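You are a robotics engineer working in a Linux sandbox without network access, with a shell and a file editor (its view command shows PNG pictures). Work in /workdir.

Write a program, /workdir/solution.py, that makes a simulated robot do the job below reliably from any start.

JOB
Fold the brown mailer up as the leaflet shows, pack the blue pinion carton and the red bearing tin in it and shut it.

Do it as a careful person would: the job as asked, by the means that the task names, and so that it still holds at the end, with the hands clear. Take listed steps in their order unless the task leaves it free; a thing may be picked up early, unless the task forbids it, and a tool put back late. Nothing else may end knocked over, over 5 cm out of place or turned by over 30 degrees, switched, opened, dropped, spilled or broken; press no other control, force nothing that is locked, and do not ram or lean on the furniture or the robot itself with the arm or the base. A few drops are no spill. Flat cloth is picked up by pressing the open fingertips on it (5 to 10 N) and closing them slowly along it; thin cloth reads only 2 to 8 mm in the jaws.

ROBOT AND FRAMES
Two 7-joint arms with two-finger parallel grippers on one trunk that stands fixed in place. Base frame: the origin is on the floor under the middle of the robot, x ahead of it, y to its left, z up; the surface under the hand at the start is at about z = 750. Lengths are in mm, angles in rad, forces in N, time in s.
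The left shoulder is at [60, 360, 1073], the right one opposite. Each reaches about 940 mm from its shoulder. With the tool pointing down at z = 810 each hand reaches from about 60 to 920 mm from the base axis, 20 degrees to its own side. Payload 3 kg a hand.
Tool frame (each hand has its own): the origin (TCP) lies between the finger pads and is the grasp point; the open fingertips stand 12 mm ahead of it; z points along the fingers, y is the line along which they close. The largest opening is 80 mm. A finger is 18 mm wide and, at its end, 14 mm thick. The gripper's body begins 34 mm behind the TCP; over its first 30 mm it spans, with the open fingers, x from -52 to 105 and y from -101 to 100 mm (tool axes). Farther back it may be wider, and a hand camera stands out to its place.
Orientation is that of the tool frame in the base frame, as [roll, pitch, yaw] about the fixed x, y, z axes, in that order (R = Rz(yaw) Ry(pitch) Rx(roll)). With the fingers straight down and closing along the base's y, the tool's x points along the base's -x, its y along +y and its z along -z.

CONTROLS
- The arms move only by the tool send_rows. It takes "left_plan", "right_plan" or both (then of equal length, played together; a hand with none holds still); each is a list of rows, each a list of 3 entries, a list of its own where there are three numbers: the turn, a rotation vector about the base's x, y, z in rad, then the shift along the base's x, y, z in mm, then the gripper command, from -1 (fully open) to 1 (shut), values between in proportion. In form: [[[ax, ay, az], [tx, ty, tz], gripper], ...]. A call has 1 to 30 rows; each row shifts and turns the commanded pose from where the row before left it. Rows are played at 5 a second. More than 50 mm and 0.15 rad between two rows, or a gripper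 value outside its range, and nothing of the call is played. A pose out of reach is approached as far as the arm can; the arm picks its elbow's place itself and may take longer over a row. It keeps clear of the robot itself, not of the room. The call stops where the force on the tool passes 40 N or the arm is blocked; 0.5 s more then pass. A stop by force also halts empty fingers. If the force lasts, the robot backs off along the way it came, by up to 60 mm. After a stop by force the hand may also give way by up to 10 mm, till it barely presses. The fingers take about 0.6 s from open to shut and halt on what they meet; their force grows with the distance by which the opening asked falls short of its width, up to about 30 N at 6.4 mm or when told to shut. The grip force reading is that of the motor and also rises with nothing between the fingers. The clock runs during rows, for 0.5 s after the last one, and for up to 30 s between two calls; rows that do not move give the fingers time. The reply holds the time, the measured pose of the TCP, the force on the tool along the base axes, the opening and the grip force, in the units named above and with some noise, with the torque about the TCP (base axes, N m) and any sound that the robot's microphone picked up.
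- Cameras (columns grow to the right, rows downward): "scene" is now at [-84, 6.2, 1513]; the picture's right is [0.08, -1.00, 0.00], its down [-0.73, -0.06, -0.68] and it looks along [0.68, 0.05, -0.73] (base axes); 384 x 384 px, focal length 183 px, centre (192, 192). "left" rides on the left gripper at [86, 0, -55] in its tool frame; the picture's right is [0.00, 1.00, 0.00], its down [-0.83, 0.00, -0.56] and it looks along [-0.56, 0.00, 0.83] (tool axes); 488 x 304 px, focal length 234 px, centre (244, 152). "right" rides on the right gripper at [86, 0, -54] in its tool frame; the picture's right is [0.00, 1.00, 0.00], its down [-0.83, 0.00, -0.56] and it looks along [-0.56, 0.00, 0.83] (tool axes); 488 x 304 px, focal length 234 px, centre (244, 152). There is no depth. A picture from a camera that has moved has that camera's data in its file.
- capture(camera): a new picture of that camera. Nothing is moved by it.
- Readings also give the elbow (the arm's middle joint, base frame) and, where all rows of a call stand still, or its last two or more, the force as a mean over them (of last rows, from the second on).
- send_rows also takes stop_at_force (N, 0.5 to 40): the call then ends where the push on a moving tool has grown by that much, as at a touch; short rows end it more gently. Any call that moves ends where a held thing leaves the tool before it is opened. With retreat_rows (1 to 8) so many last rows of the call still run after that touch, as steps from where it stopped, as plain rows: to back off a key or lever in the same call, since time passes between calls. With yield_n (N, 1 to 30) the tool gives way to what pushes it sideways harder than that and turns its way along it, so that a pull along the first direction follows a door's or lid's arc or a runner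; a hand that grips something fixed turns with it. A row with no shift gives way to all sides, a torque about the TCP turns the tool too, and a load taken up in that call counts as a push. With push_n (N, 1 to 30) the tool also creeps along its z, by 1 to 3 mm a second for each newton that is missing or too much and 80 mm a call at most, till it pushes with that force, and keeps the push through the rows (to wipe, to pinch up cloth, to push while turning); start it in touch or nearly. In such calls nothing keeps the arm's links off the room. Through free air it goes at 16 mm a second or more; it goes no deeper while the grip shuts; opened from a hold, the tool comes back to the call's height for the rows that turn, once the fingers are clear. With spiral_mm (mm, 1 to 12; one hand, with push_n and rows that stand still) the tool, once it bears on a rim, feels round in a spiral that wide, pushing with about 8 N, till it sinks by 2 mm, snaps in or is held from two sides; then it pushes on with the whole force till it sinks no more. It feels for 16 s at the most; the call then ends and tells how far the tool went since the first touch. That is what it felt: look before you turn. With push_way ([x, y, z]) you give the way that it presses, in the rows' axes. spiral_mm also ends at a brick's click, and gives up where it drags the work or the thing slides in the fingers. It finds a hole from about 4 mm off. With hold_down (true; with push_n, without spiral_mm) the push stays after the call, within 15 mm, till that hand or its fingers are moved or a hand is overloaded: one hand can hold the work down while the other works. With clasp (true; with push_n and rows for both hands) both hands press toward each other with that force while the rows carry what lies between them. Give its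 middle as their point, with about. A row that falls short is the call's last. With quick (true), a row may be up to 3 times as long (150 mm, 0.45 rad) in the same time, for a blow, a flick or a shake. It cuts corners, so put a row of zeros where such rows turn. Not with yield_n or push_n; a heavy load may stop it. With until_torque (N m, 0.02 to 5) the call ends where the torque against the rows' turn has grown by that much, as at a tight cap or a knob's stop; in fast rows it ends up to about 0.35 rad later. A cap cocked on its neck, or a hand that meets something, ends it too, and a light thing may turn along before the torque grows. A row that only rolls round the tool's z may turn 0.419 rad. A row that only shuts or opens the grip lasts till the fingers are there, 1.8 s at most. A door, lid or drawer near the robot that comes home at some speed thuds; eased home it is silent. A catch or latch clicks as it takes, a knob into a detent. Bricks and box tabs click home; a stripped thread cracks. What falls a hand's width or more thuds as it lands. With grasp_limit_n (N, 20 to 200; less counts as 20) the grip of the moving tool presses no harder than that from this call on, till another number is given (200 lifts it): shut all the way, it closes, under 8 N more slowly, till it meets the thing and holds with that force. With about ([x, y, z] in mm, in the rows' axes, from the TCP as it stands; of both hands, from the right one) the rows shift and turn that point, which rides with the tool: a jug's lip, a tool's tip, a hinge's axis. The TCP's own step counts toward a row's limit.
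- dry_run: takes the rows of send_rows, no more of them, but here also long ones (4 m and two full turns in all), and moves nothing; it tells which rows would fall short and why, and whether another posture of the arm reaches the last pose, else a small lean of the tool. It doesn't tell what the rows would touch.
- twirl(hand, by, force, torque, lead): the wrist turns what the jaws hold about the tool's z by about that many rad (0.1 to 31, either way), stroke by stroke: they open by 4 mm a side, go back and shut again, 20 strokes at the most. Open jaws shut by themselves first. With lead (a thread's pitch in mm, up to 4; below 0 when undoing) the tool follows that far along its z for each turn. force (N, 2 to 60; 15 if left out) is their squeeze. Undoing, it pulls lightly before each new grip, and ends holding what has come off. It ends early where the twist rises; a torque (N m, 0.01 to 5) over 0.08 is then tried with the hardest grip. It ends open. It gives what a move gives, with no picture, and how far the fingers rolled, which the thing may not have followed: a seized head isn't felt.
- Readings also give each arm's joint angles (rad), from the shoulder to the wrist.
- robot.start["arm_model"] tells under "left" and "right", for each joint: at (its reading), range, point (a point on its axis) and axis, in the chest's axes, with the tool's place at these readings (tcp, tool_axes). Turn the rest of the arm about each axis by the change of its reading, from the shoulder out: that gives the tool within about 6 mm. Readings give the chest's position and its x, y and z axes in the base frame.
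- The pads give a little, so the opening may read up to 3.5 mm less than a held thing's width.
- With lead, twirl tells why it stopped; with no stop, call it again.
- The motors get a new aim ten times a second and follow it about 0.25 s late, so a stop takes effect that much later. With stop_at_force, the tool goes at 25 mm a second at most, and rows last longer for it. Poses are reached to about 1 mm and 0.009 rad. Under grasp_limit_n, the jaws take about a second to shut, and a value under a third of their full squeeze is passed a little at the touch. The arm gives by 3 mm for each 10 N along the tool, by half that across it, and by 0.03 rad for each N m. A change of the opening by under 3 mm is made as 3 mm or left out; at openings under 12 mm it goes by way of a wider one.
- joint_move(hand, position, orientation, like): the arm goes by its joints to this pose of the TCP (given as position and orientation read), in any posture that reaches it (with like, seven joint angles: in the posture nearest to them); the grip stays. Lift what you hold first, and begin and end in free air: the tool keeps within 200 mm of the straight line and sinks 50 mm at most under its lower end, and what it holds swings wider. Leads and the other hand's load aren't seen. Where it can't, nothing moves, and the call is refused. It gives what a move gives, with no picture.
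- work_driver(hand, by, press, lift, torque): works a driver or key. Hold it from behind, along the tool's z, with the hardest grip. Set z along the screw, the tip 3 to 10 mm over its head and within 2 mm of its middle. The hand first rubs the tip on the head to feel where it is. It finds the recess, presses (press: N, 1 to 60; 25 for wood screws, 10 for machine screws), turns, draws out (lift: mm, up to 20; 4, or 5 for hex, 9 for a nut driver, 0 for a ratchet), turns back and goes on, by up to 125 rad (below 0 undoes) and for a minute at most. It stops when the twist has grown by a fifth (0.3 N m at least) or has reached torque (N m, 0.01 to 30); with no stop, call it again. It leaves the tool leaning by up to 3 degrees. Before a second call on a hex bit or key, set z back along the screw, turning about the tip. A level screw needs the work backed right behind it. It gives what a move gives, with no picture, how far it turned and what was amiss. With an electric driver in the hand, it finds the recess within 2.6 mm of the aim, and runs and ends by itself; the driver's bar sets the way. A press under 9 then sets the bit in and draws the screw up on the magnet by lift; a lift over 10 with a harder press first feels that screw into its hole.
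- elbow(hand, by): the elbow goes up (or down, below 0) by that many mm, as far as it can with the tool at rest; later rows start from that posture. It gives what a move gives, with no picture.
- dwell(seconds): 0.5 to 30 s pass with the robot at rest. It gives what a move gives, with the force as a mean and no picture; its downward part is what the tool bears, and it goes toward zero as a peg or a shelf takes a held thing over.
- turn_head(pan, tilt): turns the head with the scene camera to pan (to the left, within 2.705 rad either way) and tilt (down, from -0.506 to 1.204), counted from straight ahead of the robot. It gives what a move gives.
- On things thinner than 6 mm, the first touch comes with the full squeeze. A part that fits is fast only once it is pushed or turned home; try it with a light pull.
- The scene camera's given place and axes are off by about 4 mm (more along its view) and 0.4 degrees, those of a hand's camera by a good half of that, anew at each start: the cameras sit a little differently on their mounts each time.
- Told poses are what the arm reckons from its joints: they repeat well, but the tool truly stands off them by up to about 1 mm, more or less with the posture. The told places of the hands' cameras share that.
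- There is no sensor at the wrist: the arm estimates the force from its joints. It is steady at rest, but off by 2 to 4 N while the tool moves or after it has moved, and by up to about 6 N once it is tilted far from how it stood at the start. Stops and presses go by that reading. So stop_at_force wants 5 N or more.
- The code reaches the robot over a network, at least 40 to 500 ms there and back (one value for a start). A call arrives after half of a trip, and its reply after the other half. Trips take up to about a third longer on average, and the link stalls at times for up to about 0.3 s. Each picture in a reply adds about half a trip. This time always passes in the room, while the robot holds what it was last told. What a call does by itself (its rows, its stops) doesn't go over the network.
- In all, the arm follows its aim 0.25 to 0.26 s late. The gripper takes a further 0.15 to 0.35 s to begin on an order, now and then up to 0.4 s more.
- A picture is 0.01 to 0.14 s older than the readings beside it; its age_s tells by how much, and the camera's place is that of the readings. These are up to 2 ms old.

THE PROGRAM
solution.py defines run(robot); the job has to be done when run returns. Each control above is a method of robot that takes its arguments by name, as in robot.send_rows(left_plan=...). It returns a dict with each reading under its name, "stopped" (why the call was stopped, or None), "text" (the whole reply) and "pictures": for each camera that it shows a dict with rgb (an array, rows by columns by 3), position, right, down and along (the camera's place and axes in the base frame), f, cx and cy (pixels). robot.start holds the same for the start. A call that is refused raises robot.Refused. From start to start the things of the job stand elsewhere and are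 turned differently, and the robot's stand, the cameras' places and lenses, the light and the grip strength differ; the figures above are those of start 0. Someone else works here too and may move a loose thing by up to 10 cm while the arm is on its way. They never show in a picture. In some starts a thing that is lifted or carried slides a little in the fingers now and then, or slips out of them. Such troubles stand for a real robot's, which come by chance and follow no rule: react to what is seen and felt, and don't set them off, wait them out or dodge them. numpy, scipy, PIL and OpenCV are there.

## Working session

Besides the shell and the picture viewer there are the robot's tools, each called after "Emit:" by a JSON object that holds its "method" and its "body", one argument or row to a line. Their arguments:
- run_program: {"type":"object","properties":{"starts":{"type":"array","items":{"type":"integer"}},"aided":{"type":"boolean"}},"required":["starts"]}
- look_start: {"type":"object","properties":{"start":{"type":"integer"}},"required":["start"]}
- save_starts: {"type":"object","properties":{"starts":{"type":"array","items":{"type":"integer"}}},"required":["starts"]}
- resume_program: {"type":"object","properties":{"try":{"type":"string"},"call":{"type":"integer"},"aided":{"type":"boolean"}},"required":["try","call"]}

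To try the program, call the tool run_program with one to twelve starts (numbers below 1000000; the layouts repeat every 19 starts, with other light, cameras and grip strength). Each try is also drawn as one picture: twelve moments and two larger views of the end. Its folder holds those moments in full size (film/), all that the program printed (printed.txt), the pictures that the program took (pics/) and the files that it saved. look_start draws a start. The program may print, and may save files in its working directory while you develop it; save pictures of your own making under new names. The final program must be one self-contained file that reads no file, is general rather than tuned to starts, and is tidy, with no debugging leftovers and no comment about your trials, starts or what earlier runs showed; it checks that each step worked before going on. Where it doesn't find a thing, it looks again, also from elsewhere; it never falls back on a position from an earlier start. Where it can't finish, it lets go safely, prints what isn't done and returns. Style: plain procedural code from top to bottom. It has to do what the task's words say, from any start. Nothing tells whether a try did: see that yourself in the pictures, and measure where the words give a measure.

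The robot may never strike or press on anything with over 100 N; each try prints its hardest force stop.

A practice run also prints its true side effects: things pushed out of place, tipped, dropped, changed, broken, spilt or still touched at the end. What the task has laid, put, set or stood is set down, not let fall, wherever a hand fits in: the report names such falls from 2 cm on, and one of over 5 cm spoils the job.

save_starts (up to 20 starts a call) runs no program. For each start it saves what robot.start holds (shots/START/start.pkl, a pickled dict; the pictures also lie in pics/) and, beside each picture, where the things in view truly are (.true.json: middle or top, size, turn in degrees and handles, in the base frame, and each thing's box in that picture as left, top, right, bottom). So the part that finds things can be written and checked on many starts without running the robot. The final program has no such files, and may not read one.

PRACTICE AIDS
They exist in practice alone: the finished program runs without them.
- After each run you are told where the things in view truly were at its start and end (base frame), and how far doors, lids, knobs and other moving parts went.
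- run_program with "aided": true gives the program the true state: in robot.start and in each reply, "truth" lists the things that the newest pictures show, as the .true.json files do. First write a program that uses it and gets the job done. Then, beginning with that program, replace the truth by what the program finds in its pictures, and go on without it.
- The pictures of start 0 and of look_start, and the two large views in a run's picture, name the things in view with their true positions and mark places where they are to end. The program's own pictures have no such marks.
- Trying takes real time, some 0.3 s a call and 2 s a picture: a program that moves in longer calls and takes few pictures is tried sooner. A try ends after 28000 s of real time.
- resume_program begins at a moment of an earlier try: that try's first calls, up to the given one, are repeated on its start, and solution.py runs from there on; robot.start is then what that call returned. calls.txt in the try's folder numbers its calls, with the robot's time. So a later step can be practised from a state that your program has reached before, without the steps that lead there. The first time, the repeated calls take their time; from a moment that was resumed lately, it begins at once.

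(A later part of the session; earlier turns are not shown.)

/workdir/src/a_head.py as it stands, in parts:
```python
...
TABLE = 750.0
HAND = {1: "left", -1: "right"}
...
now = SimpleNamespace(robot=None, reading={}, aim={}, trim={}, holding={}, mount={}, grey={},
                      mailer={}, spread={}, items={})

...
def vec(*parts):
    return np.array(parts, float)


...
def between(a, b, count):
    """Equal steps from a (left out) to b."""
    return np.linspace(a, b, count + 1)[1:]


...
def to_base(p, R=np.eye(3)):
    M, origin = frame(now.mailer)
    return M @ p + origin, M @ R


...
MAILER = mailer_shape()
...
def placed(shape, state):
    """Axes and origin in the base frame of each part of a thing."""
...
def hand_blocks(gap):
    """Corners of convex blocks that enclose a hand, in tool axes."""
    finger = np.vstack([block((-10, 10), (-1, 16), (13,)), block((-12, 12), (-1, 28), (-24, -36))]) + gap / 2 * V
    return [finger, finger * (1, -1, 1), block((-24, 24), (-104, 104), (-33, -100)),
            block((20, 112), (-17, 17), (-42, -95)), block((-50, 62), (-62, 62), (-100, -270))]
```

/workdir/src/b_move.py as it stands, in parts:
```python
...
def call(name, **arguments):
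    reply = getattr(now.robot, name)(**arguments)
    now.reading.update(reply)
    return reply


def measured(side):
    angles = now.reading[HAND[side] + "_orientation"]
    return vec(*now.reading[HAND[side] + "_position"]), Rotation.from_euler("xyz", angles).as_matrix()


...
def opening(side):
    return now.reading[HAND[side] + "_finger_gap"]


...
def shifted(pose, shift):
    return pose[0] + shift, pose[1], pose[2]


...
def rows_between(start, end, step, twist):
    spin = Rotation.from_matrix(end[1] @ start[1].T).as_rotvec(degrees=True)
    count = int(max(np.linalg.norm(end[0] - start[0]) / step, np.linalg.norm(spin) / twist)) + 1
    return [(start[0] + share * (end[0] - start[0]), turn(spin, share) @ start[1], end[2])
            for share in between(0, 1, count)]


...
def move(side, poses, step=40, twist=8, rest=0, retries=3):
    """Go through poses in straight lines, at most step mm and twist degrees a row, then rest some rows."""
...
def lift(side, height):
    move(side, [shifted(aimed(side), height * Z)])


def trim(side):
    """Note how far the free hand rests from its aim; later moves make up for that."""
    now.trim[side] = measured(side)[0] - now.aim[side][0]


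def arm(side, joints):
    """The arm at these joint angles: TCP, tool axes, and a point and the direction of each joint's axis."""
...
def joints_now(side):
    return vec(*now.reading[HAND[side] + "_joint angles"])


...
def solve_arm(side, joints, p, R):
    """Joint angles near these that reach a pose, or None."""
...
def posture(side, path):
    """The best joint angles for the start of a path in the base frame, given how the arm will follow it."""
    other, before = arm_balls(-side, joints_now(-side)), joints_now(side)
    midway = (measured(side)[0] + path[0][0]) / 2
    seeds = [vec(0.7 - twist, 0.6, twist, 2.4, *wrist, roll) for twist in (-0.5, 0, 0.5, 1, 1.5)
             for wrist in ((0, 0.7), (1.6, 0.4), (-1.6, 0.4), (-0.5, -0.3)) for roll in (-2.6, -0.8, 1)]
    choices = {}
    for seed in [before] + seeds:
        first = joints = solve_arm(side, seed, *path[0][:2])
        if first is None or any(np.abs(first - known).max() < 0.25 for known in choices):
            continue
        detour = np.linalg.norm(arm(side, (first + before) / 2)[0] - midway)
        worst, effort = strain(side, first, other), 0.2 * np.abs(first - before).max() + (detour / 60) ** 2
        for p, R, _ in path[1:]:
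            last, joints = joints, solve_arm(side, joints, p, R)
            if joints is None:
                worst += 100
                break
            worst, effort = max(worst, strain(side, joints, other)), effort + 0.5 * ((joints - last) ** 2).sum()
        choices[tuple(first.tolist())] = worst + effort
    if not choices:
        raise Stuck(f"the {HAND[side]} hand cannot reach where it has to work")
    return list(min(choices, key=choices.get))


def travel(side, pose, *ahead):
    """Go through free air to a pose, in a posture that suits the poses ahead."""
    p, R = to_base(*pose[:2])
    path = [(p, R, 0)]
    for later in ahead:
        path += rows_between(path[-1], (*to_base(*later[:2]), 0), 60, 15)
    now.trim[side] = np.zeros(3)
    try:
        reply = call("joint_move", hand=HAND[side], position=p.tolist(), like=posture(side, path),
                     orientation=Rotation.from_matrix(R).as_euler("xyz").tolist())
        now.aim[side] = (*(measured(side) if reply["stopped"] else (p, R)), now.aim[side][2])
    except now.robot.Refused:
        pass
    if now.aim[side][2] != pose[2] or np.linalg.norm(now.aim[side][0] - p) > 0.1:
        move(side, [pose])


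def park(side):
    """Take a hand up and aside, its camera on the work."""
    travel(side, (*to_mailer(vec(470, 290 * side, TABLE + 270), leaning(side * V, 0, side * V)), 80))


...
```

```bash
cd /workdir; cat src/d_steps.py
```

```text
# ---------------------------------------------------------------- finding the things

ITEMS = {1: ("blue pinion carton", CARTON, "blue", 0, 48), -1: ("red bearing tin", TIN, "red", 10, 50)}


def over_side(side, u=20, v=160, z=200):
    """A pose from which a hand's camera has the mailer in view from that hand's side."""
    return vec(u, side * v, z), leaning(side * V, 0, side * V), 80


def find_item(side, pics, around, distance):
    """The state of the item that this hand is to pack, or None."""
    _, shape, colour, height, _ = ITEMS[side]
    guess = {"z": height, "yaw": 0, **around}
    state = search(shape, colour, guess, pics, distance, 90 if shape is CARTON else 0)
    share, length = agreement(shape, colour, state, pics)
    return state if share > 0.6 and length > 15 else None


def survey():
    """Find the blank, learn from it how the hands' cameras sit, and find the two items."""
    pics = [develop(camera, shot) for camera, shot in now.robot.start["pictures"].items()]
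    flat = {**dict.fromkeys(MAILER, 0), "x": 480, "y": 0, "yaw": 0}
    now.mailer = search(MAILER, "brown", flat, pics, 240, 90)
    seen_first = agreement(MAILER, "brown", now.mailer, pics)[0] > 0.6
    now.first_x = now.mailer["x"] if seen_first else None
    for attempt in range(4):
        if attempt or not seen_first:
            for side in HAND:
                park(side)
            now.mailer = search(MAILER, "brown", flat, pictures("scene", *HAND.values()), 240, 90)
        park(-1)
        pics = []
        for side in HAND:
            for pose in ((vec(-60, 40 * side, 270), UPRIGHT, 80), over_side(side, 80, 140, 240),
                         over_side(side, 10, 120, 150)):
                travel(side, pose)
                wait(0.5)
                pics += pictures(HAND[side])
            park(side)
        now.mailer = refine(MAILER, "brown", now.mailer, pics, {"x": 10, "y": 10, "yaw": 5}, calibrate=True)
        if min(agreement(MAILER, "brown", now.mailer, [pic])[0] for pic in pics) > 0.8:
            break
    else:
        raise Stuck("the flat mailer was not found")
    pics += pictures("scene", *HAND.values())
    for side in HAND:
        now.items[side] = find_item(side, pics, {"x": 600, "y": 210 * side}, 200)


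# ---------------------------------------------------------------- holding the mailer

def below_tcp(R, gap):
    """How far the lowest corner of the fingertips is below the TCP."""
    return -(block((-8.8, 8.8), (-gap / 2 - 14, gap / 2 + 14), (12,)) @ R[2]).min()


def hold_floor(side, u, v, R, gap, slant):
    """Press the floor panel to the table with both fingertips. False if the mailer isn't there any more."""
    touch = vec(u, v, 3 + below_tcp(R, gap)), R, gap
    travel(side, shifted(touch, 110 * Z), touch)
    move(side, [shifted(touch, 25 * Z)])
    if look(-side) > 5:
        lift(side, 100)
        return False
    move(side, [shifted(touch, 3 * Z)], rest=2)
    trim(side)
    move(side, [shifted(touch, -1.5 * Z)], step=0.7)
    move(side, [shifted(touch, slant * U - 8 * Z)], step=2)
    now.holding[side] = now.aim[side]
    return True


def on_front(side):
    return vec(-54.2, 55 * side, 54), turn(V, -3) @ leaning(side * V, 35, side * V), 60


def take_front(side, *ahead):
    """Take the front wall between the fingers, from above and from this hand's side, and stand it up."""
    pose = on_front(side)
    away = 54 * cos(min(now.mailer["front"], 87)) / sin(min(now.mailer["front"], 87)) * 0.6
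    travel(side, shifted(pose, vec(-away, 15 * side, 90)), pose, *ahead)
    move(side, [shifted(pose, -away * U)], step=25)
    move(side, [opened(shifted(pose, -share * away * U), gap)
                for share, gap in zip((1, 0.75, 0.5, 0.25, 0), (45, 30, 20, 10, 0))], rest=4)
    expect({"front": 87}, 2)


def hold_front(side):
    take_front(side)
    move(side, [shifted(aimed(side), -4 * Z)], step=2)
    now.holding[side] = now.aim[side]


def let_front(side):
    rise = 4 if now.holding.pop(side, None) else 0
    move(side, [shifted(aimed(side), rise * Z)])
    grip(side, 40)
    move(side, [shifted(aimed(side), vec(0, 30 * side, 90))])
    if now.mailer["left outer wall"] < 80:
        expect({"front": 75}, 4)


def release(side, height=100):
    """Lift a hand that presses."""
    now.holding.pop(side, None)
    move(side, [shifted(aimed(side), 12 * Z)], step=4)
    lift(side, height)


def slide(side, goal):
    """Pull the mailer by its front wall to a place on the table, square to the robot."""
    def course(hold):
        start, path = vec(now.mailer["x"], now.mailer["y"], now.mailer["yaw"]), []
        for x, y, yaw in between(start, vec(*goal, 0), 6):
            M, origin = frame({"x": x, "y": y, "yaw": yaw})
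            path.append((*to_mailer(M @ hold[0] + origin, M @ hold[1]), 0))
        return path

    park(-side)
    look(-side)
    take_front(side, *course(on_front(side))[1::2])
    for _ in range(3):
        look(-side)
        if np.abs(vec(now.mailer["x"], now.mailer["y"], now.mailer["yaw"]) - (*goal, 0)).max() < 3:
            break
        move(side, course(aimed(side)), step=8, twist=2, rest=2)
        now.mailer.update(x=goal[0], y=goal[1], yaw=0)
    let_front(side)


def work_place():
    """Where the blank is within easy reach of both hands and clear of the items."""
    spots = [vec(item["x"], item["y"]) if item else vec(700, 240 * side) for side, item in now.items.items()]
    ideal = vec(np.clip(now.first_x or now.mailer["x"], 410, 480), (spots[0][1] + spots[1][1] - 67) / 2)

    def cost(place):
        room = min(np.linalg.norm(np.maximum(np.abs(spot - place - (middle, 0)) - half, 0)) - radius
                   for spot, radius in zip(spots, (45, 27)) for middle, half in ((-30, (85, 215)), (-30, (35, 245)),
                                                                                 (160, (110, 128))))
        return np.linalg.norm((place - ideal) * (1, 0.7)) - 3 * min(room, 10)

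    return min(block(ideal[0] + np.arange(-20, 31, 5), np.arange(-90, 51, 5), (0,))[:, :2], key=cost)


# ---------------------------------------------------------------- folding the walls

def nail(hinge, out, s, z, lean=0):
    """Fingers nearly shut, with their tips' inner corner at s out from a hinge and at height z."""
    return put((-8.8, 0, 12), hinge + s * out + z * Z, leaning(out, lean, out), 12)


def on_face(radius, angle):
    """Distance from its hinge and height of a point on the underside of a raised panel."""
    return radius * cos(angle) + 1.5 * sin(angle), 1.5 + radius * sin(angle) - 1.5 * cos(angle)


def pry(side, panel, length, finger, lean=0, top=55):
    """Raise a flat panel by pressing a fingertip against its cut edge and swinging that up.

    finger(s, z, lean) is the pose with the fingertip at s out from the hinge and at height z.
    """
    pose = finger(0, 0, 0)
    out = finger(1, 0, 0)[0] - pose[0]
    table = below_tcp(*pose[1:]) - pose[0][2]
    move(side, [finger(length + 5, table + 30, 0), finger(length + 5, table + 3.5, 0)], rest=1)
    trim(side)
    idle = force(side) @ out
    move(side, [finger(length + 5, table - 1.5, 0)], step=1, retries=0)
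    table += np.clip(to_mailer(measured(side)[0])[0][2] - finger(length + 5, table, 0)[0][2], -1.2, 1.2)
    for _ in range(5):
        ready = finger(length + 5, table + 1.1, 0)
        move(side, [ready], step=2)
        for _ in range(3):
            miss = to_mailer(measured(side)[0])[0] - ready[0]
            if abs(miss[2]) < 0.35 and np.linalg.norm(miss) < 1.2:
                break
            trim(side)
            move(side, [ready], step=3, rest=1)
        trim(side)
        bite = length - 2.5
        move(side, [finger(length + 0.5, table + 1.1, 0), finger(bite, table + 0.5, 0)], step=2.5)
        for _ in range(2):
            push = force(side) @ out - idle
            if push < 4.5:
                bite -= min(3, (6 - push) / 2)
                move(side, [finger(bite, table + 0.5, 0)], step=2.5)
        move(side, [finger(bite, table - 2.5, 0)], step=1, retries=0)
        move(side, [finger((bite - a / 16) * cos(a), table + (bite - a / 16) * sin(a), lean * a / top)
                    for a in (0, 2, 6, 11, 17, 24, 31, 39, 47, top)], step=10, retries=1)
        move(side, [finger(length * 0.71, length * 0.71 + 2, lean), finger(length * 0.87 + 4, length / 2 + 4, lean / 2),
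                    finger(length + 5, length * 0.3, 0), finger(length + 5, table + 5, 0)], step=12)
        expect({panel: 28})
        look(side, unsure={panel: (0, 70)})
        if now.mailer[panel] > 16:
            return
    raise Stuck(f"the {panel} would not come up off the table")


def fold_front():
    """Raise the front wall and bend it over so that it stays up. The hand that is nearer does it."""
    side = -1 if now.mailer["yaw"] > 0 else 1
    hinge = vec(-51.5, 30 * side, 0)
    push = [nail(hinge, -U, *on_face(48, a), 20) for a in np.linspace(35, 133, 8)]
    above = opened(nail(hinge, -U, 70, 110), 80)
    for _ in range(4):
        travel(side, shifted(above, 50 * side * V))
        look(side)
        if hold_floor(-side, 33, -15 * side, leaning(U, 20, U), 80, -2):
            break
    else:
        raise Stuck("the mailer does not stay where it is")
    travel(side, above, nail(hinge, -U, 65, 0), *push[::3], push[-1], push[3], above)
    look(side)
    pry(side, "front", 60.5, lambda s, z, lean: nail(hinge, -U, s, z, lean), lean=15)
    move(side, [nail(hinge, -U, 56, 8, 5), nail(hinge, -U, 50, 16, 12)] + push, step=12)
    wait(4)
    move(side, push[:2:-1] + [nail(hinge, -U, 35, 55, 20), nail(hinge, -U, 45, 130, 5)], step=20)
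    park(side)
    release(-side)
    park(-side)
    expect({"front": 74})
    look(1, -1, unsure={"front": (0, 110)})
    if now.mailer["front"] < 55:
        raise Stuck("the front wall does not stay up")


def on_flat_tuck(back, lid, tuck, gap=0):
    """The tuck between the fingers from its free edge; the angles are the panels' directions."""
    point = vec(51.5, 40, 1.5) + 61 * way(back) + 99.6 * way(lid) + 27 * way(tuck)
    return point, axes(-way(tuck), V), gap


def on_wing(back, lid, gap=0):
    """The flat left wing between the fingers; the angles are the panels' directions."""
    point = vec(51.5, 103, 1.5) + 61 * way(back) + 58 * way(lid)
    return point, axes(-cos(35) * way(lid) - sin(35) * V, V), gap


def fold_back():
    """Fold the tuck up, lift lid and back wall by it, then bend the back wall over by a wing."""
    R = leaning(U, 2.4, V)

    def pad(s, z, lean=0, v=-10):
        return put((0, 40, 12), vec(212.1 + s, v, z), R, 80)

    for _ in range(4):
        travel(1, (vec(200, 40, 150), R, 80))
        look(1)
        if hold_floor(-1, -30, -35, leaning(-U, 7, -U), 64, 1):
            break
    else:
        raise Stuck("the mailer does not stay where it is")
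    keys = [(0, 0, 82), (3, 15, 85), (40, 56, 85), (70, 85, 75)]
    travel(1, pad(50, 110), pad(60, 0), *[on_flat_tuck(*q) for q in keys], on_wing(40, 48), on_wing(135, 48))
    look(1)
    pry(1, "tuck", 55.4, pad)
    move(1, [pad(s, z, v=20) for s, z in [(60, 8), (52, 8), (46, 16)]
             + [on_face(44, a) for a in np.linspace(38, 102, 6)]], step=12)
    wait(1.5)
    move(1, [pad(36, 34, v=20), on_flat_tuck(0, 0, 82, 80)], step=12)
    grip(1, 64, 48, 36, 24, 16, 12, 8, 4, 0)
    move(1, [on_flat_tuck(*q) for a, b in zip(keys, keys[1:]) for q in between(a, b, 5)], step=20)
    wait(3)
    move(1, [on_flat_tuck(*q) for q in between(keys[-1], (42, 48, 72), 6)], step=20)
    grip(1, 40)
    move(1, [opened(backed(aimed(1), 50), 80), backed(on_wing(40, 48, 80), 110)])
    expect({"back": 36, "lid": 1, "tuck": 21})
    look(1, unsure={"back": (0, 70)})
    if now.mailer["back"] < 22:
        raise Stuck("the lid did not come up with its tuck")
    move(1, [backed(on_wing(40, 48, 80), 55), on_wing(40, 48, 80)], step=15)
    grip(1, 60, 40, 25, 15, 8, 0)
    move(1, [on_wing(*q) for q in between((40, 48), (135, 48), 14)], step=10)
    wait(4)
    move(1, [on_wing(*q) for q in between((135, 48), (78, 38), 7)], step=12)
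    grip(1, 60)
    move(1, [backed(aimed(1), 60)])
    release(-1)
    park(-1)
    travel(1, over_side(1))
    expect({"back": 70, "lid": -41, "tuck": 21})
    look(1, unsure={"back": (30, 100), "lid": (-70, 10)})
    if now.mailer["back"] < 52:
        raise Stuck("the back wall does not stay up")


def fold_ear(side, end):
    """Push the front (end -1) or back (end 1) ear round with shut fingers, well past square."""
    wall = "back" if end > 0 else "front"
    R = leaning(side * V, 0 if end > 0 else 15, -U)
    rest = max(now.mailer[wall], 50) if end > 0 else 87

    def push(angle, radius, z=34, yields=0):
        hinge = 51.5 + (z - 1.5) * cos(rest + yields) / sin(rest + yields)
        inward = radius * sin(angle) - 1.5 * cos(angle) + (9 if angle > 90 else -9)
        return put((0, 0, 12), vec(end * (hinge - inward), side * (94 + radius * cos(angle) + 1.5 * sin(angle)), z), R, 0)

    arc = [(10, 34), (30, 35), (50, 37), (70, 40), (90, 42), (110, 31), (125, 36), (140, 40), (153, 41.5)]
    if end > 0:
        arc = [(*a, z, yields) for a, z, yields in zip(arc, (34, 36, 39, 41, 41, 39, 35, 31, 27),
                                                       (0, 3, 4, 4, 3, 2, 1, 0, -2))]
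    path = [push(*a) for a in arc]
    u = end * (66.5 + 58 * cos(rest) / sin(rest))
    travel(side, (vec(u, 165 * side, 150), R, 0), *path[::4])
    move(side, [(vec(u, 165 * side, 48), R, 0), (vec(u, 130 * side, 48), R, 0)], step=25)
    move(side, path, step=12)
    wait(3)
    move(side, path[-2:3:-1] + [shifted(path[4], 14 * side * V), shifted(path[4], vec(0, 20 * side, 75))], step=16)
    expect({f"{HAND[side]} {wall} ear": 89})


def fold_ears(side):
    """Turn both ears of a side in, while the other hand holds the front wall."""
    hold_front(-side)
    travel(side, over_side(side))
    look(side)
    for end in (-1, 1):
        fold_ear(side, end)
    expect({"back": now.mailer["back"] - 3, "lid": -48}, 6)
    travel(side, over_side(side))
    ears = [f"{HAND[side]} {wall} ear" for wall in ("front", "back")]
    look(side, unsure=dict.fromkeys(ears, (0, 120)))
    if min(now.mailer[ear] for ear in ears) < 65:
        raise Stuck(f"the {HAND[side]} ears do not stay in")


def across(side, v, z):
    return vec(0, side * v, z)


def side_chain(side, outer, top, inner, radius):
    """A point in the inner wall at a radius from its hinge; the angles are the panels' directions."""
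    return across(side, 83.2, 1.5) + sum(length * way(angle, side * V)
                                         for length, angle in ((61, outer), (6.9, top), (radius, inner)))


def raise_side(side):
    """Crease the inner wall back flat on the outer one, then stand the outer wall up by it."""
    hand, out = HAND[side], side * V
    hinge = vec(-28, 147.6 * side, 0)

    def push(angle, lean, radius=46):
        point = side_chain(side, 0, max(0, angle - 133), angle, radius) + 1.5 * way(angle - 90, out)
        return nail(-28 * U, out, abs(point[1]), point[2], lean)

    def held(outer, inner, gap=0):
        return side_chain(side, outer, outer + (inner - outer) / 4, inner, 45), axes(-way(inner, out), -U), gap

    travel(side, over_side(side, -28, 215, 110), nail(hinge, out, 68, 0), push(85, 20), push(133, 20), push(179, 3))
    look(side)
    pry(side, hand + " inner wall", 63.5, lambda s, z, lean: nail(hinge, out, s, z, lean), lean=10, top=62)
    move(side, [nail(hinge, out, 61.4, 6, 5), nail(hinge, out, 55.4, 13, 12)]
         + [push(a, 20, 48) for a in np.linspace(38, 133, 8)], step=12)
    move(side, [push(145, 20), push(157, 16), push(168, 10), push(179, 3)], step=8)
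    wait(3)
    move(side, [push(160, 15), push(135, 20), push(110, 20), push(85, 20), nail(hinge, out, 32, 60, 20),
                nail(hinge, out, 37, 140, 0)], step=20, rest=1)
    expect({hand + " wall top": 12, hand + " inner wall": 87})
    look(side, unsure={hand + " inner wall": (0, 130)})
    if now.mailer[hand + " inner wall"] < 50:
        raise Stuck(f"the {hand} inner wall does not stay up")
    travel(side, backed(held(0, 88, 80), 90), held(0, 88), held(92, 106))
    move(side, [held(0, 88, 80)], step=25)
    grip(side, 60, 40, 25, 15, 8, 0)
    move(side, [held(*q) for q in between((0, 88), (92, 106), 14)], step=10)
    wait(4)
    move(side, [held(*q) for q in between((92, 106), (58, 100), 6)], step=12)
    grip(side, 60)
    move(side, [backed(aimed(side), 60)])
    expect({hand + " outer wall": 50, hand + " wall top": 10, hand + " inner wall": 32})
    travel(side, over_side(side))
    look(side, unsure={hand + " outer wall": (0, 90)})
    if now.mailer[hand + " outer wall"] < 35:
        raise Stuck(f"the {hand} outer wall does not stay up")


def hold_ears(side):
    """Press on the top edges of this side's ears, which stands the front and back walls upright."""
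    front, back = now.mailer["front"], now.mailer["back"]
    R = leaning(side * V, 14, side * V)

    def contact(wall):
        return 51.5 + 63.2 * cos(wall + 22.3), 1.5 + 63.2 * sin(wall + 22.3)

    def astride(wall, depth, tilt=0):
        reach, z = contact(wall)
        spin = turn(V, np.degrees(np.arctan2(tilt, 2 * reach)))
        return put((0, 0, 12), across(side, 80.5, z + tilt / 2 - depth), spin @ R, 2 * reach - 14)

    def on_back(wall, depth):
        (u, z), (u0, z0) = contact(wall), contact(front)
        return shifted(astride(front, depth, 5), vec(u - u0, 0, z - z0))

    travel(side, on_back(back, -80), astride(89, 6))
    move(side, [on_back(back, -5)], rest=2)
    trim(side)
    move(side, [on_back(back, 2.5)], step=2, rest=1)
    move(side, [on_back(wall, 2.5) for wall in np.linspace(back, front, 4)], step=3, rest=1)
    move(side, [astride(front, 3.5)], twist=1.1, rest=1)
    for wall in between(front, 89, 4):
        move(side, [astride(wall, 3.5)], rest=1)
    move(side, [astride(89, 6)], step=1, rest=1)
    now.holding[side] = now.aim[side]
    expect({"front": 88, "back": 89}, 4)


def roll_side(side, before_seating=None):
    """Roll the inner wall over the ears between the two fingers, and press its tab into the slot."""
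    hand, out = HAND[side], side * V

    def rolling(outer, inner):
        point = side_chain(side, outer, outer + min(65, 0.45 * (inner - outer)), inner, 38) + 1.5 * way(inner - 90, out)
        v, z = abs(point[1]), point[2]
        if inner < 138:
            return put((0, 27.5 * side, 12), across(side, v + 32, z - 45), leaning(out, 55, -U), 55)
        rise, run = z - min(50, z), 85.7 - v
        gap = np.hypot(rise, run)
        return put((0, gap / 2 * side, 12), across(side, 85.7, min(50, z)),
                   leaning(out, np.degrees(np.arctan2(rise, run)), -U), gap)

    def seating(z, gap, tilt=6):
        return put((0, 0, -34), across(side, 78.2, z + 46), leaning(out, -tilt, -U), gap)

    start = rolling(52, 95)
    travel(side, shifted(start, across(side, 40, 90)), start, *[rolling(90, a) for a in range(138, 263, 31)])
    move(side, [shifted(start, across(side, 40, 3))], step=25)
    move(side, [rolling(*q) for q in ((52, 95), (60, 105), (70, 115), (80, 126), (90, 138))], step=8, rest=1)
    move(side, [rolling(90, a) for a in (150, 162, 174, 186, 198)], step=5, twist=5.7, rest=1)
    move(side, [rolling(90, a) for a in (210, 222, 236, 250)], step=3, rest=1)
    if before_seating:
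        before_seating()
    move(side, [rolling(90, 262)], step=3, rest=1)
    move(side, [seating(21, 15)], step=2, twist=1.7, rest=3)
    grip(side, 12)
    grip(side, 9)
    clicks = 0
    for z in (13, 10, 8, 6, 4):
        clicks += clicks > 0 or "click" in move(side, [seating(z, 9)], step=1.5, rest=1, retries=0)
        if clicks:
            move(side, [seating(z - 2, 9)], step=1.5, rest=1, retries=0)
            break
    move(side, [seating(20, 9)], step=2, rest=1)
    grip(side, 36)
    move(side, [seating(100, 36, 0)])
    expect({hand + " outer wall": 90, hand + " wall top": 90, hand + " inner wall": 90}, 1)
    if not clicks:
        raise Stuck(f"the {hand} inner wall's tab did not click into its slot")


def fold_left_side():
    raise_side(1)
    let_front(-1)
    travel(-1, over_side(-1))
    look(-1, 1)
    hold_ears(-1)
    roll_side(1)
    release(-1)
    expect({"front": 88.5, "back": 88.5}, 1.5)
    travel(-1, over_side(-1))
    look(-1)


def fold_right_side():
    hold_front(1)
    raise_side(-1)
    roll_side(-1, lambda: let_front(1))
    expect({"front": 89, "back": 89}, 0.5)
    for side in HAND:
        travel(side, over_side(side))
    look(1, -1)


# ---------------------------------------------------------------- packing

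def item_spot(side):
    return to_mailer(frame(now.items[side])[1])[0] * (1, 1, 0)


def pack(side):
    """Pick an item off the table and set it down in this side's half of the box."""
    name, shape, colour, height, width = ITEMS[side]
    park(-side)
    spot = item_spot(side)
    travel(side, (spot + 170 * Z - 30 * U, UPRIGHT, 80))
    now.items[side] = find_item(side, pictures(HAND[side]), now.items[side], 110)
    spot = item_spot(side)
    yaw = (now.items[side]["yaw"] - now.mailer["yaw"] + 90) % 180 - 90 if shape is CARTON else 90
    inward = leaning(-side * V, 5, -U)
    pick = spot + 20.5 * Z, turn(Z, yaw) @ (inward if shape is CARTON else UPRIGHT), width + 16
    drop = vec(3, 28 * side, 40.5), inward, 0
    travel(side, shifted(pick, 130 * Z), pick, (vec(0, spot[1], 115), UPRIGHT, 0), drop)
    move(side, [shifted(pick, 25 * Z)], step=25, rest=1)
    find_item(side, pictures(HAND[side]), now.items[side], 110)
    move(side, [pick], step=10, rest=1)
    grip(side, 0)
    move(side, [opened(shifted(pick, 95 * Z), 0), (vec(0, spot[1], 115), UPRIGHT, 0), shifted(drop, 75 * Z)], step=20)
    pictures(HAND[side])
    move(side, [drop], step=20, rest=2)
    move(side, [opened(shifted(drop, -1.5 * side * V), width + 4)], rest=3)
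    move(side, [shifted(aimed(side), across(side, -2.5, 30)), (vec(3, 28 * side, 130), UPRIGHT, width + 4)], step=20)
    travel(side, over_side(side, 0, 20, 170))
    look(side)


# ---------------------------------------------------------------- closing
# From here on, lid is the lid's direction (90 upright, 180 shut) and tuck its fold against the lid.

LID_HINGE = vec(52.3, 0, 62.5)


def lid_angles():
    return now.mailer["back"] + now.mailer["lid"], now.mailer["tuck"]


def on_tuck(side, lid, tuck, gap=0, press=0):
    """The tuck between the fingers from its side."""
    point = LID_HINGE + 55 * side * V + (99.6 - press) * way(lid) + 34 * way(lid + tuck)
    return point, axes(-cos(60) * way(lid + tuck) - sin(60) * side * V, way(lid + tuck)), gap


def take_tuck(side, lid, tuck):
    travel(side, backed(on_tuck(side, lid, tuck, 50), 80), on_tuck(side, lid, tuck), on_tuck(side, lid, 100),
           on_tuck(side, 90, 42))
    move(side, [on_tuck(side, lid, tuck, 50)], step=20)
    grip(side, 35, 20, 10, 0)


def swing_tuck(side, *keys):
    for a, b in zip(keys, keys[1:]):
        move(side, [on_tuck(side, *q) for q in between(a, b, 6)], step=10, rest=1)


def hold_lid(side):
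    """Press down along the upright lid, which holds both it and the box."""
    move(side, [on_tuck(side, 90, 42, press=5)], step=1.5, rest=2)
    now.holding[side] = now.aim[side]


def let_tuck(side, lid, tuck):
    now.holding.pop(side, None)
    move(side, [on_tuck(side, lid, tuck)], step=2)
    grip(side, 50)
    move(side, [backed(aimed(side), 120)])


def fold_wing(side):
    """Push a wing of the upright lid round, well past square."""
    out, name = side * V, HAND[side] + " wing"
    R = axes(-cos(22) * out - sin(22) * Z, Z)

    def push(angle, off=0):
        radius, thickness = (44, 14) if angle <= 90 else (30, 0)
        inward = radius * sin(angle) - (1.5 + off) * cos(angle)
        gap = 55 if angle < 115 else 2 * (inward - 5.8)
        point = LID_HINGE + 62 * Z + (72 + radius * cos(angle) + (1.5 + off) * sin(angle)) * out
        return put((8.8, 0, 12), point + (gap / 2 + thickness - inward) * U, R, gap)

    travel(side, shifted(push(0, 12), across(side, 70, 40)), push(90), push(157))
    look(side)
    move(side, [shifted(push(0, 12), 40 * out), push(0, 12)], step=25, rest=1)
    move(side, [push(a) for a in range(0, 91, 15)], step=10)
    move(side, [push(105), push(120)], step=6, rest=2)
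    for angle in (135, 147, 157):
        move(side, [push(angle)], step=3, rest=2)
    wait(2)
    move(side, [push(a) for a in (147, 135, 120, 105)] + [push(90, 15)], step=6)
    move(side, [shifted(push(90, 15), across(side, 90, 60))], step=15, rest=1)
    expect({name: 91})
    look(side, unsure={name: (0, 120)})
    if now.mailer[name] < 75:
        raise Stuck(f"the {name} does not stay folded")


def fold_lid_flaps():
    """Crease the tuck, stand the lid up by it and fold both wings; the hands take turns at the tuck."""
    park(-1)
    travel(1, over_side(1))
    look(1)
    hold_front(-1)
    look(1)
    lid, tuck = lid_angles()
    take_tuck(1, lid, tuck)
    swing_tuck(1, (lid, tuck), (lid, 100), (60, 55), (90, 42))
    hold_lid(1)
    let_front(-1)
    expect({"front": 89, "back": 89.5}, 0.5)
    expect({"lid": 0.5, "tuck": 42}, 3)
    fold_wing(-1)
    take_tuck(-1, 90, 42)
    hold_lid(-1)
    let_tuck(1, 90, 42)
    fold_wing(1)
    now.holding.pop(-1)
    swing_tuck(-1, (90, 42), (108, 42), (90, 45))
    let_tuck(-1, 90, 45)
    expect({"lid": 0, "tuck": 45})
    for side in HAND:
        travel(side, over_side(side, 20, 190, 260))
    look(1, -1)


def shut_lid():
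    """Bring the lid down by its tuck with one finger, steer the tuck in, and press it home with the other."""
    R, jaw = leaning(-U, 15, -V), way(15)

    def at_tuck(lid, tuck, gap=80, off=0):
        radius, thickness = (42, 14) if lid + tuck <= 195 else (28, 0)
        point = LID_HINGE - 15 * V + 99.6 * way(lid) + radius * way(lid + tuck) + (1.5 + off) * way(lid + tuck - 90)
        return put((0, 0, 12), point + (gap / 2 + thickness) * jaw, R, gap)

    def at_lid(lid, gap=80):
        point = LID_HINGE - 15 * V + 52.7 * way(lid) + 1.5 * way(lid - 90)
        return put((0, 0, 12), point - gap / 2 * jaw, R, gap)

    corner = put((-2, 0, 12), vec(0, 84.7, 62.5), leaning(V, 40, V), 0)
    travel(1, shifted(corner, vec(0, 40, 60)), corner)
    move(1, [shifted(corner, vec(0, 15, 20)), shifted(corner, 4 * Z)], rest=3)
    move(1, [shifted(corner, -5 * Z)], step=2, rest=1)
    now.holding[1] = now.aim[1]
    start = lid_angles()
    travel(-1, shifted(at_tuck(*start, off=10), 50 * Z), at_tuck(138, 112), at_lid(184))
    move(-1, [at_tuck(*start, off=10)], step=20)
    keys = [start, (112, 82), (138, 112), (152, 112), (159, 109)]
    for a, b, count, step in zip(keys, keys[1:], (5, 6, 3, 2), (8, 8, 5, 5)):
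        move(-1, [at_tuck(*q) for q in between(a, b, count)], step=step, rest=1)
    move(-1, [at_tuck(159, 109, gap) for gap in np.linspace(80, 48.4, 12)], rest=3)
    move(-1, [at_lid(159, gap) for gap in np.linspace(48.4, 80, 12)], rest=3)
    move(-1, [at_lid(lid) for lid in (166, 173, 178, 181, 184)], step=2, rest=2)
    lift(-1, 80)
    release(1)
    expect({"lid": 91, "tuck": 88}, 4)
    for side in HAND:
        travel(side, over_side(side))
    look(1, -1, unsure={"lid": (0, 92), "tuck": (40, 100)})
    if lid_angles()[0] < 174:
        raise Stuck("the lid does not stay shut")


# ---------------------------------------------------------------- the job

def let_go():
    """Open both hands where they are and take them up."""
    now.holding.clear()
    for side in HAND:
        grip(side, min(80, opening(side) + 30))
    for side in HAND:
        move(side, [backed(aimed(side), 40)], step=10, retries=0)
        move(side, [shifted(aimed(side), max(0, 220 - aimed(side)[0][2]) * Z)], retries=0)


def wake(robot):
    now.robot = robot
    now.reading = dict(robot.start)
    now.mount = {camera: np.zeros(7) for camera in ("scene", *HAND.values())}
    now.aim = {side: (*measured(side), min(80, opening(side))) for side in HAND}
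    now.trim = {side: np.zeros(3) for side in HAND}


def ears_in():
    fold_ears(-1)
    let_front(1)
    travel(1, over_side(1))
    fold_ears(1)


STEPS = [("finding the things", survey),
         ("raising the front wall", fold_front),
         ("bringing the blank within reach", lambda: slide(-1, work_place())),
         ("raising the back wall", fold_back),
         ("turning the ears in", ears_in),
         ("rolling the left side wall", fold_left_side),
         ("rolling the right side wall", fold_right_side),
         ("packing the pinion carton", lambda: pack(1)),
         ("packing the bearing tin", lambda: pack(-1)),
         ("folding the lid's flaps", fold_lid_flaps),
         ("shutting the lid", shut_lid)]


def run(robot):
    wake(robot)
    for index, (_, step) in enumerate(STEPS):
        try:
            step()
        except (Stuck, robot.Refused) as reason:
            print(f"Stopped: {reason}. Not done: {', '.join(name for name, _ in STEPS[index:])}.")
            let_go()
            return
    print("The mailer is folded, packed and shut.")
```

```bash
cd /workdir; cat src/hook.py; cat src/cfg.sh; cat src/mk.sh; cat src/mock.py; cat src/mockall.sh; cat /tmp/t_pair.py
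```

```text
# ======== practice hooks ========
import pickle, time, traceback
np.set_printoptions(precision=1, suppress=True, linewidth=250)
CFG = dict(globals().get('CFG', {}))
D = SimpleNamespace(n=CFG.get('call', 0), truth={}, shots=[], looks=[], step='', fresh={})
TN = {'front wall':'front','back wall':'back','lid':'lid','tuck flap':'tuck'}
for _h in ('left','right'):
    TN.update({f'{_h} {k}':f'{_h} {k}' for k in ('front ear','back ear','outer wall','wall top','inner wall')}); TN[_h+' lid wing']=_h+' wing'
AB = lambda n: {'front':'F','back':'B','lid':'L','tuck':'t'}.get(n) or n[0]+{'front ear':'fe','back ear':'be','outer wall':'O','wall top':'T','inner wall':'I','wing':'w'}.get(n.split(' ',1)[-1], n[1:])
def log(*a):
    with open('log.txt','a') as f: print(*a, file=f)
def true_angles(T): return {v:T['brown mailer '+k]['now'] for k,v in TN.items() if 'brown mailer '+k in T}
def true_state(T, base):
    an = true_angles(T); s = {**base, **an}; names = list(MAILER)
    P = placed(MAILER, {**s,'x':0,'y':0,'yaw':0}); m=[]; w=[]
    piv = {'front':(-51.5,0),'back':(51.5,0),'lid':(112.5,0)}
    for h,sg in (('left',1),('right',-1)): piv.update({h+' front ear':(-82.8,80*sg),h+' back ear':(82.8,80*sg),h+' outer wall':(0,83.2*sg),h+' wall top':(0,144.2*sg),h+' inner wall':(0,151.1*sg)})
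    if an.get('back',base['back'])<3: piv.update({'tuck':(212.1,0),'left wing':(160.6,72),'right wing':(160.6,-72)})
    def known(n): return n=='floor' or ((n in an or base[n]==0) and known(MAILER[n].parent))
    for k,v in TN.items():
        t=T.get('brown mailer '+k)
        if t and v in piv and known(MAILER[v].parent):
            R,o=P[names.index(MAILER[v].parent)]; m.append(complex(*(R@vec(*piv[v],1.5)+o)[:2])); w.append(complex(*t['pivot'][:2]))
    if 'brown mailer' in T: m.append(0j); w.append(complex(*T['brown mailer']['centre'][:2]))
    if len(m)>=3:
        m=np.array(m);w=np.array(w); a=np.angle(np.sum((w-w.mean())*np.conj(m-m.mean()))); o=w.mean()-m.mean()*np.exp(1j*a)
        s.update(x=o.real,y=o.imag,yaw=np.degrees(a))
    return s, an, len(m)
_call = call
def call(name, **k):
    D.n += 1
    try: r = _call(name, **k)
    except now.robot.Refused as e: log(D.n, 'REFUSED', name, e); raise
    T = {t['name']:t for t in r.get('truth',[])}; D.truth = T
    if name=='capture': D.fresh.update(T); D.shots.append((k['camera'], r['pictures'][k['camera']], {a:b for a,b in r.items() if a.startswith(('left_','right_'))})); return r
    fr = traceback.extract_stack()[:-1]; who = [f.name for f in fr if f.name not in ('play','move','grip','lift','travel','wait','<lambda>','park')][-1]
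    s = '%d %s%s t=%.0f' % (D.n, who, {'joint_move':'.J','dwell':'.W'}.get(name,''), r['clock'])
    for side,h in HAND.items():
        if (h+'_plan' in k or k.get('hand')==h) and now.mailer:
            s += ' %s p%s F%s g%.0f' % (h[0], to_mailer(measured(side)[0])[0].round(), force(side).round(), opening(side))
    if r['left_elbow'][1]>440: s += ' ELBOW%.0f' % r['left_elbow'][1]
    if r['stopped']: s += ' STOP ' + str(r['stopped'])[:110]
    ex = [l[l.find('(row'):][:70] if 'out of reach' in l else l[:90] for l in r['text'].split('\n') if not l.startswith(('left_','right_','clock','chest','head','left joints','right joints','truth','stops so far','stopped in'))]
    s += ' |' + ''.join(' %s=%.0f' % (AB(n),a) for n,a in true_angles(T).items() if abs(a)>1.5)
    t = T.get('brown mailer')
    if t and now.mailer: s += ' | %s y%.0f t%s' % (to_mailer(vec(*t['centre']))[0].round(), t['yaw']+90-now.mailer['yaw'], t['tilt'])
    log(s, *ex); return r
_look = look
def look(*sides, unsure={}):
    D.fresh = {}; D.shots = []; before = dict(now.mailer); spread = dict(now.spread); t0 = time.process_time(); err = None
    try: moved = _look(*sides, unsure=unsure)
    except Stuck as e: err = e
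    est = dict(now.mailer); s = '%d LOOK %s %s %.1fs' % (D.n, traceback.extract_stack()[-2].name, ''.join(c[0][0] for c in D.shots), time.process_time()-t0)
    true, an, k = true_state(D.fresh, est if not CFG.get('truth') else before)
    if D.fresh:
        s += ' d(%.1f %.1f %.1f)n%d' % (est['x']-true['x'], est['y']-true['y'], est['yaw']-true['yaw'], k)
        s += ''.join(' %s=%.0f%+.0f' % (AB(n), a, est[n]-a) for n,a in an.items() if abs(a)>2 or abs(est[n])>2)
    else: s += ' (%.1f %.1f %.1f)' % (est['x'],est['y'],est['yaw']) + ''.join(' %s=%.0f' % (AB(n),est[n]) for n in TN.values() if abs(est[n])>2)
    log(s, 'LOST' if err else 'moved %.1f' % moved)
    D.looks.append(dict(n=D.n, shots=D.shots, before=before, spread=spread, unsure=unsure, est=est, true=true, known=list(an), mount=dict(now.mount), grey=dict(now.grey), who=traceback.extract_stack()[-2].name, sides=sides))
    if CFG.get('truth') and D.fresh:
        now.mailer = true; now.spread = {n:min(v,3) for n,v in now.spread.items()}
        return np.linalg.norm(frame(true)[1]-frame(before)[1])+abs(true['yaw']-before['yaw'])
    if err: raise err
    return moved
_find_item = find_item
def find_item(side, pics, around, distance):
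    s = _find_item(side, pics, around, distance); t = D.fresh.get(ITEMS[side][0])
    log(D.n, 'ITEM', ITEMS[side][0], s and vec(s['x'],s['y'],s['yaw']), t and (t['centre'],t['yaw'],t['tilt']))
    D.looks.append(dict(n=D.n, who='item', side=side, shots=D.shots[-len(pics):], around=around, distance=distance, est=s, true=t, before=dict(now.mailer), mount=dict(now.mount), grey=dict(now.grey)))
    if CFG.get('truth') and t: return {'x':t['centre'][0],'y':t['centre'][1],'yaw':t['yaw'],'z':ITEMS[side][3]}
    return s
def _wrap(i, name, f):
    def g():
        if i < CFG.get('first', 0) or i > CFG.get('last', 99): return
        if i: pickle.dump({k:v for k,v in vars(now).items() if k not in ('robot','reading')}, open('state%d_%d.pkl' % (i, D.n), 'wb'))
        log('== %d %s call %d t=%.0f' % (i, name, D.n, now.reading['clock']))
        try: f()
        except Stuck as e: log('STUCK', e); raise
        finally:
            if i==0:
                true = true_state(D.fresh, now.mailer)[0]
                log('SURVEY', vec(*[now.mailer[k] for k in ('x','y','yaw')]), 'd', vec(*[now.mailer[k]-true[k] for k in ('x','y','yaw')]), *[str(now.mount[h].round(2).tolist()) for h in HAND.values()])
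                D.looks.append(dict(n=D.n, who='survey', shots=D.shots, true=true, est=dict(now.mailer)))
            pickle.dump(D.looks, open('looks.pkl','wb'))
    return name, g
STEPS = [_wrap(i, *s) for i, s in enumerate(STEPS)]
_wake = wake
def wake(robot):
    _wake(robot)
    if 'state' in CFG: vars(now).update(pickle.loads(CFG['state']))
#!/bin/bash
# cfg.sh 'python dict' [run start step]: build with hooks; with run/start/step, from that step's saved state
cd /workdir; python3 - "$@" <<'PY'
import sys,glob,re
c=eval(sys.argv[1])
if len(sys.argv)>2:
    f=glob.glob('runs/%03d_start%s/state%s_*.pkl'%(int(sys.argv[2]),sys.argv[3],sys.argv[4]))[0]
    c.update(first=int(sys.argv[4]),call=int(re.search(r'_(\d+)\.pkl',f)[1]),state=open(f,'rb').read()); print('resume',f.split('/')[1],'call',c['call'])
open('/tmp/cfg.py','w').write('\nCFG = %r\n'%c)
PY
src/mk.sh /tmp/cfg.py src/hook.py
#!/bin/bash
# mk.sh [extra files]: the program, with optional practice hooks after it
cd /workdir; cat src/a_head.py src/b_move.py src/c_see.py src/d_steps.py "$@" > solution.py; python3 -m py_compile solution.py
import pickle,json,sys,os,traceback,numpy as np
sys.path[:0]=['/workdir','/workdir/dev']; os.chdir('/workdir')
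from arm import Arm,gap as armgap
from lay import L
exec(''.join(open('/workdir/src/%s.py'%n).read() for n in('a_head','b_move','c_see','d_steps')))
G={}; exec('import numpy as np\nA=lambda *x: np.array(x,float)\n'+open('/workdir/dev/geo.py').read().split('def settle')[0],G)
PAR=(43,85,80,45,55)
class Robot:
    class Refused(Exception): pass
    def __init__(s,n):
        s.start=pickle.load(open('/workdir/shots/%d/start.pkl'%n,'rb')); s.L=L[n]
        s.r=dict(s.start); s.r['stopped']=None; s.r['text']=''; s.n=0; s.arm={h:Arm(s.start,h) for h in('left','right')}; s.w={}
        c=s.L['blue pinion carton']['centre']; sh=s.L.get('folded yellow club t-shirt'); s.shirt=sh['centre'] if sh else [c[0],411,0]
    def rep(s,dt): s.r=dict(s.r); s.r['clock']+=dt; s.n+=1; return s.r
    def note(s,what,val,lim):
        if val<lim:
            who=[f.name for f in traceback.extract_stack() if f.name not in('play','move','grip','lift','travel','wait','<lambda>','note','check','call','send_rows','joint_move')][-1]
            s.w[who,what]=min(val,s.w.get((who,what),1e9))
    def check(s,h,p,R,g):
        a=s.arm[h]; s.note(h[0]+'reach',-a.ik(p,R,20)*300,-1.5)
        m=np.minimum(a.q-a.rng[:,0],a.rng[:,1]-a.q); s.note(h[0]+'j%d'%(m.argmin()+1),m.min()*100,4)
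        s.note('arms',armgap(s.arm['left'],s.arm['right'],PAR),48)
        o='left' if h=='right' else 'right'; po=np.array(s.r[o+'_position'])
        if np.linalg.norm(po-p)<330: s.note('hands',G['clearance']((p,R,g),(po,Rotation.from_euler('xyz',s.r[o+'_orientation']).as_matrix(),1-s.r[o+'_finger_gap']/40)),10)
        pts=G['handpts'](p,R,g); s.note('table',pts[:len(G['BODY']),2].min()-750,5)
        if h=='left':
            s.note('wall',535-a.spheres(PAR)[0][:,[1,3]].sum(1).max(),35)
            d=np.abs(pts-[s.shirt[0],s.shirt[1],750])-[110,122,52]; s.note('shirt',d.max(1).min(),3)
        s.note('leaflet',s.shirt[0]+275-(pts[:,0]-.25*(pts[:,2]-750)).max(),0)
    def send_rows(s,**k):
        s.r=dict(s.r); (key,pl),=k.items(); h=key[:-5]; assert 1<=len(pl)<=30; json.dumps(pl)
        p=np.array(s.r[h+'_position']); R=Rotation.from_euler('xyz',s.r[h+'_orientation']); acc=0
        for i,(a,t,g) in enumerate(pl):
            assert np.linalg.norm(a)<=.15 and np.linalg.norm(t)<=50 and -1<=g<=1,(a,t,g)
            p=p+t; R=Rotation.from_rotvec(a)*R; acc+=np.linalg.norm(t)+100*np.linalg.norm(a)
            if acc>35 or (i==len(pl)-1 and acc>4): s.check(h,p,R.as_matrix(),g); acc=0
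        s.r[h+'_joint angles']=list(s.arm[h].q); s.r[h+'_position']=list(p); s.r[h+'_orientation']=list(R.as_euler('xyz')); s.r[h+'_finger_gap']=40*(1-g); s.r['text']='click'
        return s.rep(.8+.2*len(pl))
    def joint_move(s,hand,position,orientation,like):
        s.r=dict(s.r); a=s.arm[hand]; q0=a.q.copy(); g=1-s.r[hand+'_finger_gap']/40
        s.note(hand[0]+'Jdev',-np.linalg.norm(a.fk((q0+like)/2)[0]-(np.array(s.r[hand+'_position'])+position)/2),-70)
        for k in(.25,.5,.75,1):
            a.q=q0+k*(np.array(like)-q0); p,R=a.fk(a.q)[:2]
            if k==1: p,R=np.array(position),Rotation.from_euler('xyz',orientation).as_matrix()
            s.check(hand,p,R,g)
            if now.mailer.get('front',0)>30:
                pts=G['handpts'](p,R,g); d=99
                for part,(Q,t) in zip(MAILER.values(),placed(MAILER,now.mailer)): d=min(d,(((pts-t)@Q)@part.planes[:,:3].T-part.planes[:,3]).max(1).min())
                s.note('Jbox',d,12)
        s.r[hand+'_joint angles']=list(a.q); s.r[hand+'_position']=position; s.r[hand+'_orientation']=orientation
        return s.rep(3)
    def capture(s,camera): return s.rep(.6)
    def dwell(s,seconds): return s.rep(seconds)
def look(*a,**k): return 0
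def pictures(*a): return [None]
def agreement(*a): return 1,99
def search(shape,colour,state,*a):
    t=now.robot.L[{'brown':'brown mailer','blue':'blue pinion carton','red':'red bearing tin'}[colour]]
    return {**state,'x':t['centre'][0],'y':t['centre'][1],'yaw':t['yaw']+90*(colour=='brown')}
def refine(shape,colour,state,*a,**k): return state
def develop(*a): return None
for n in map(int,sys.argv[1:] or [5]):
    r=Robot(n); now.mailer={}; now.holding={}; now.items={}; print=lambda *a:'Stopped' in a[0] and sys.stdout.write(a[0][:90]); run(r); del print
    print(n,'calls',r.n,'time %.0f'%r.r['clock'],'at %.0f %.0f'%(now.mailer['x'],now.mailer['y']),' '.join('%s:%s=%.0f'%(*k,v) for k,v in r.w.items())); sys.stdout.flush()
cd /workdir; export OMP_NUM_THREADS=1 OPENBLAS_NUM_THREADS=1; (python3 src/mock.py ${1:-0 1 2 3 4 5 6 7 8 9} > /tmp/m1.txt 2>&1 &  python3 src/mock.py ${2:-10 11 12 13 14 15 16 17 18} > /tmp/m2.txt 2>&1; wait); cat /tmp/m1.txt /tmp/m2.txt | sed -E 's/calls [0-9]+ time [0-9]+ //' | cut -c1-420
src=open('/workdir/src/mock.py').read()
src=src.replace("        s.note('arms',armgap(s.arm['left'],s.arm['right'],PAR),48)","""        gg=armgap(s.arm['left'],s.arm['right'],PAR); w0=dict(s.w); s.note('arms',gg,48)
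        if w0!=s.w:
            k=[k for k in s.w if w0.get(k)!=s.w[k]][0]; X,Y=[np.vstack(s.arm[q].spheres(PAR)) for q in('left','right')]
            d=np.linalg.norm(X[:,None,:3]-Y[None,:,:3],axis=2)-X[:,None,3]-Y[None,:,3]; d[-3:,-3:]=999; i,j=np.unravel_index(d.argmin(),d.shape)
            INFO[k[0]]='%.0f L%d %s R%d %s qL%s qR%s'%(gg,i,to_mailer(X[i,:3])[0].round(),j,to_mailer(Y[j,:3])[0].round(),s.arm['left'].q.round(1),s.arm['right'].q.round(1))""")
src=src.replace("        s.r[hand+'_joint angles']=list(a.q);","        J.append((traceback.extract_stack()[-4].name,hand[0],np.round(like,1),a.fk(a.q)[2][3,1].round())); s.r[hand+'_joint angles']=list(a.q);")
J=[];INFO={}
exec(src)
for k,v in INFO.items(): print(k,v)

if len(sys.argv)==2: print(*['%s %s %s e%d'%j for j in J[10:60]],sep='\n')
```

```bash
cd /workdir; python3 - <<'PY'
import re
s=open('src/b_move.py').read()
old=s[s.index('def travel(side'):s.index('def park(side')]
new='''def room_on_way(side, before, after):
    """The least room between a hand and the mailer while its arm goes from one posture to another."""
    card = []
    for part, (R, t) in zip(MAILER.values(), placed(MAILER, now.mailer)):
        rim = part.rims[::6, 0]
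        card.append(np.vstack([rim, (rim + rim.mean(axis=0)) / 2]) @ R.T + t)
    blocks = hand_blocks(opening(side))
    low, high = (np.array([end(corners, axis=0) for corners in blocks])[:, None] for end in (np.min, np.max))
    room = np.inf
    for joints in between(before, after, 10)[:-1]:
        tcp, tool = arm(side, joints)[:2]
        points = (np.vstack(card) - tcp) @ tool
        room = min(room, np.linalg.norm(points - np.clip(points, low, high), axis=2).min())
    return room


def travel(side, pose, *ahead):
    """Go through free air to a pose, over the mailer if need be, in a posture that suits the poses ahead."""
    p, R = to_base(*pose[:2])
    path = [(p, R, 0)]
    for later in ahead:
        path += rows_between(path[-1], (*to_base(*later[:2]), 0), 60, 15)
    here, turned = measured(side)
    like = goal = posture(side, path)
    rises = (0, 0)
    for level in TABLE + vec(0, 150, 190, 230, 270):
        tried = max(0, level - here[2]), max(0, level - p[2])
        ends = solve_arm(side, joints_now(side), here + tried[0] * Z, turned), solve_arm(side, goal, p + tried[1] * Z, R)
        if ends[0] is not None and ends[1] is not None:
            rises, like = tried, ends[1]
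            if room_on_way(side, *ends) > 22:
                break
    if rises[0]:
        lift(side, rises[0])
    now.trim[side] = np.zeros(3)
    gate = p + rises[1] * Z
    try:
        reply = call("joint_move", hand=HAND[side], position=gate.tolist(), like=like.tolist(),
                     orientation=Rotation.from_matrix(R).as_euler("xyz").tolist())
        now.aim[side] = (*(measured(side) if reply["stopped"] else (gate, R)), now.aim[side][2])
    except now.robot.Refused:
        pass
    if now.aim[side][2] != pose[2] or np.linalg.norm(now.aim[side][0] - p) > 0.1:
        move(side, [shifted(pose, rises[1] * Z), pose])


'''
s=s.replace(old,new).replace("    return list(min(choices, key=choices.get))","    return vec(*min(choices, key=choices.get))")
open('src/b_move.py','w').write(s)
s=open('src/a_head.py').read()
s=s.replace("mailer={}, spread={}, items={})","mailer={}, spread={}, items={}, first_x=None)")
open('src/a_head.py','w').write(s)
PY
time src/mockall.sh "0 4 5 7" "9 10 12 15"
```

```text
0 at 410 -60 fold_front:arms=24 park:arms=36 take_front:rJdev=-92 take_front:lJdev=-207 take_front:wall=-43 fold_ear:rj4=1 raise_side:wall=22 fold_left_side:rJdev=-81 fold_wing:rJdev=-101
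4 at 456 -35 fold_front:arms=37 take_front:lJdev=-73 pry:shirt=-2 raise_side:shirt=-5 roll_side:shirt=-1 pack:shirt=-8 pack:rJdev=-71
5 at 434 0 fold_front:arms=20 pry:arms=47 park:arms=21 raise_side:wall=34 raise_side:arms=40 roll_side:arms=36 fold_lid_flaps:rJdev=-76
7 at 410 -35 fold_front:arms=46 hold_floor:rJdev=-189 fold_ear:rj4=3 roll_side:lJdev=-82 roll_side:shirt=-1 raise_side:arms=43 roll_side:arms=32 pack:shirt=0 fold_wing:rJdev=-109
9 at 480 -50 fold_front:arms=25 take_front:rJdev=-79 fold_wing:rJdev=-88
10 at 470 -15 fold_front:arms=44 take_front:rJdev=-78 hold_floor:rJdev=-72
12 at 439 -30 fold_front:arms=45 hold_floor:rJdev=-164 take_front:lJdev=-87 pry:shirt=-2 raise_side:shirt=-2 roll_side:shirt=2 fold_right_side:lJdev=-101 pack:shirt=-1
15 at 480 50 fold_front:arms=18 pry:arms=45 park:arms=38 take_front:rJdev=-87 raise_side:arms=42 roll_side:arms=40 pack:shirt=2 fold_wing:rJdev=-81 fold_wing:wall=26
real	0m47.991s
user	1m33.533s
sys	0m0.870s
```

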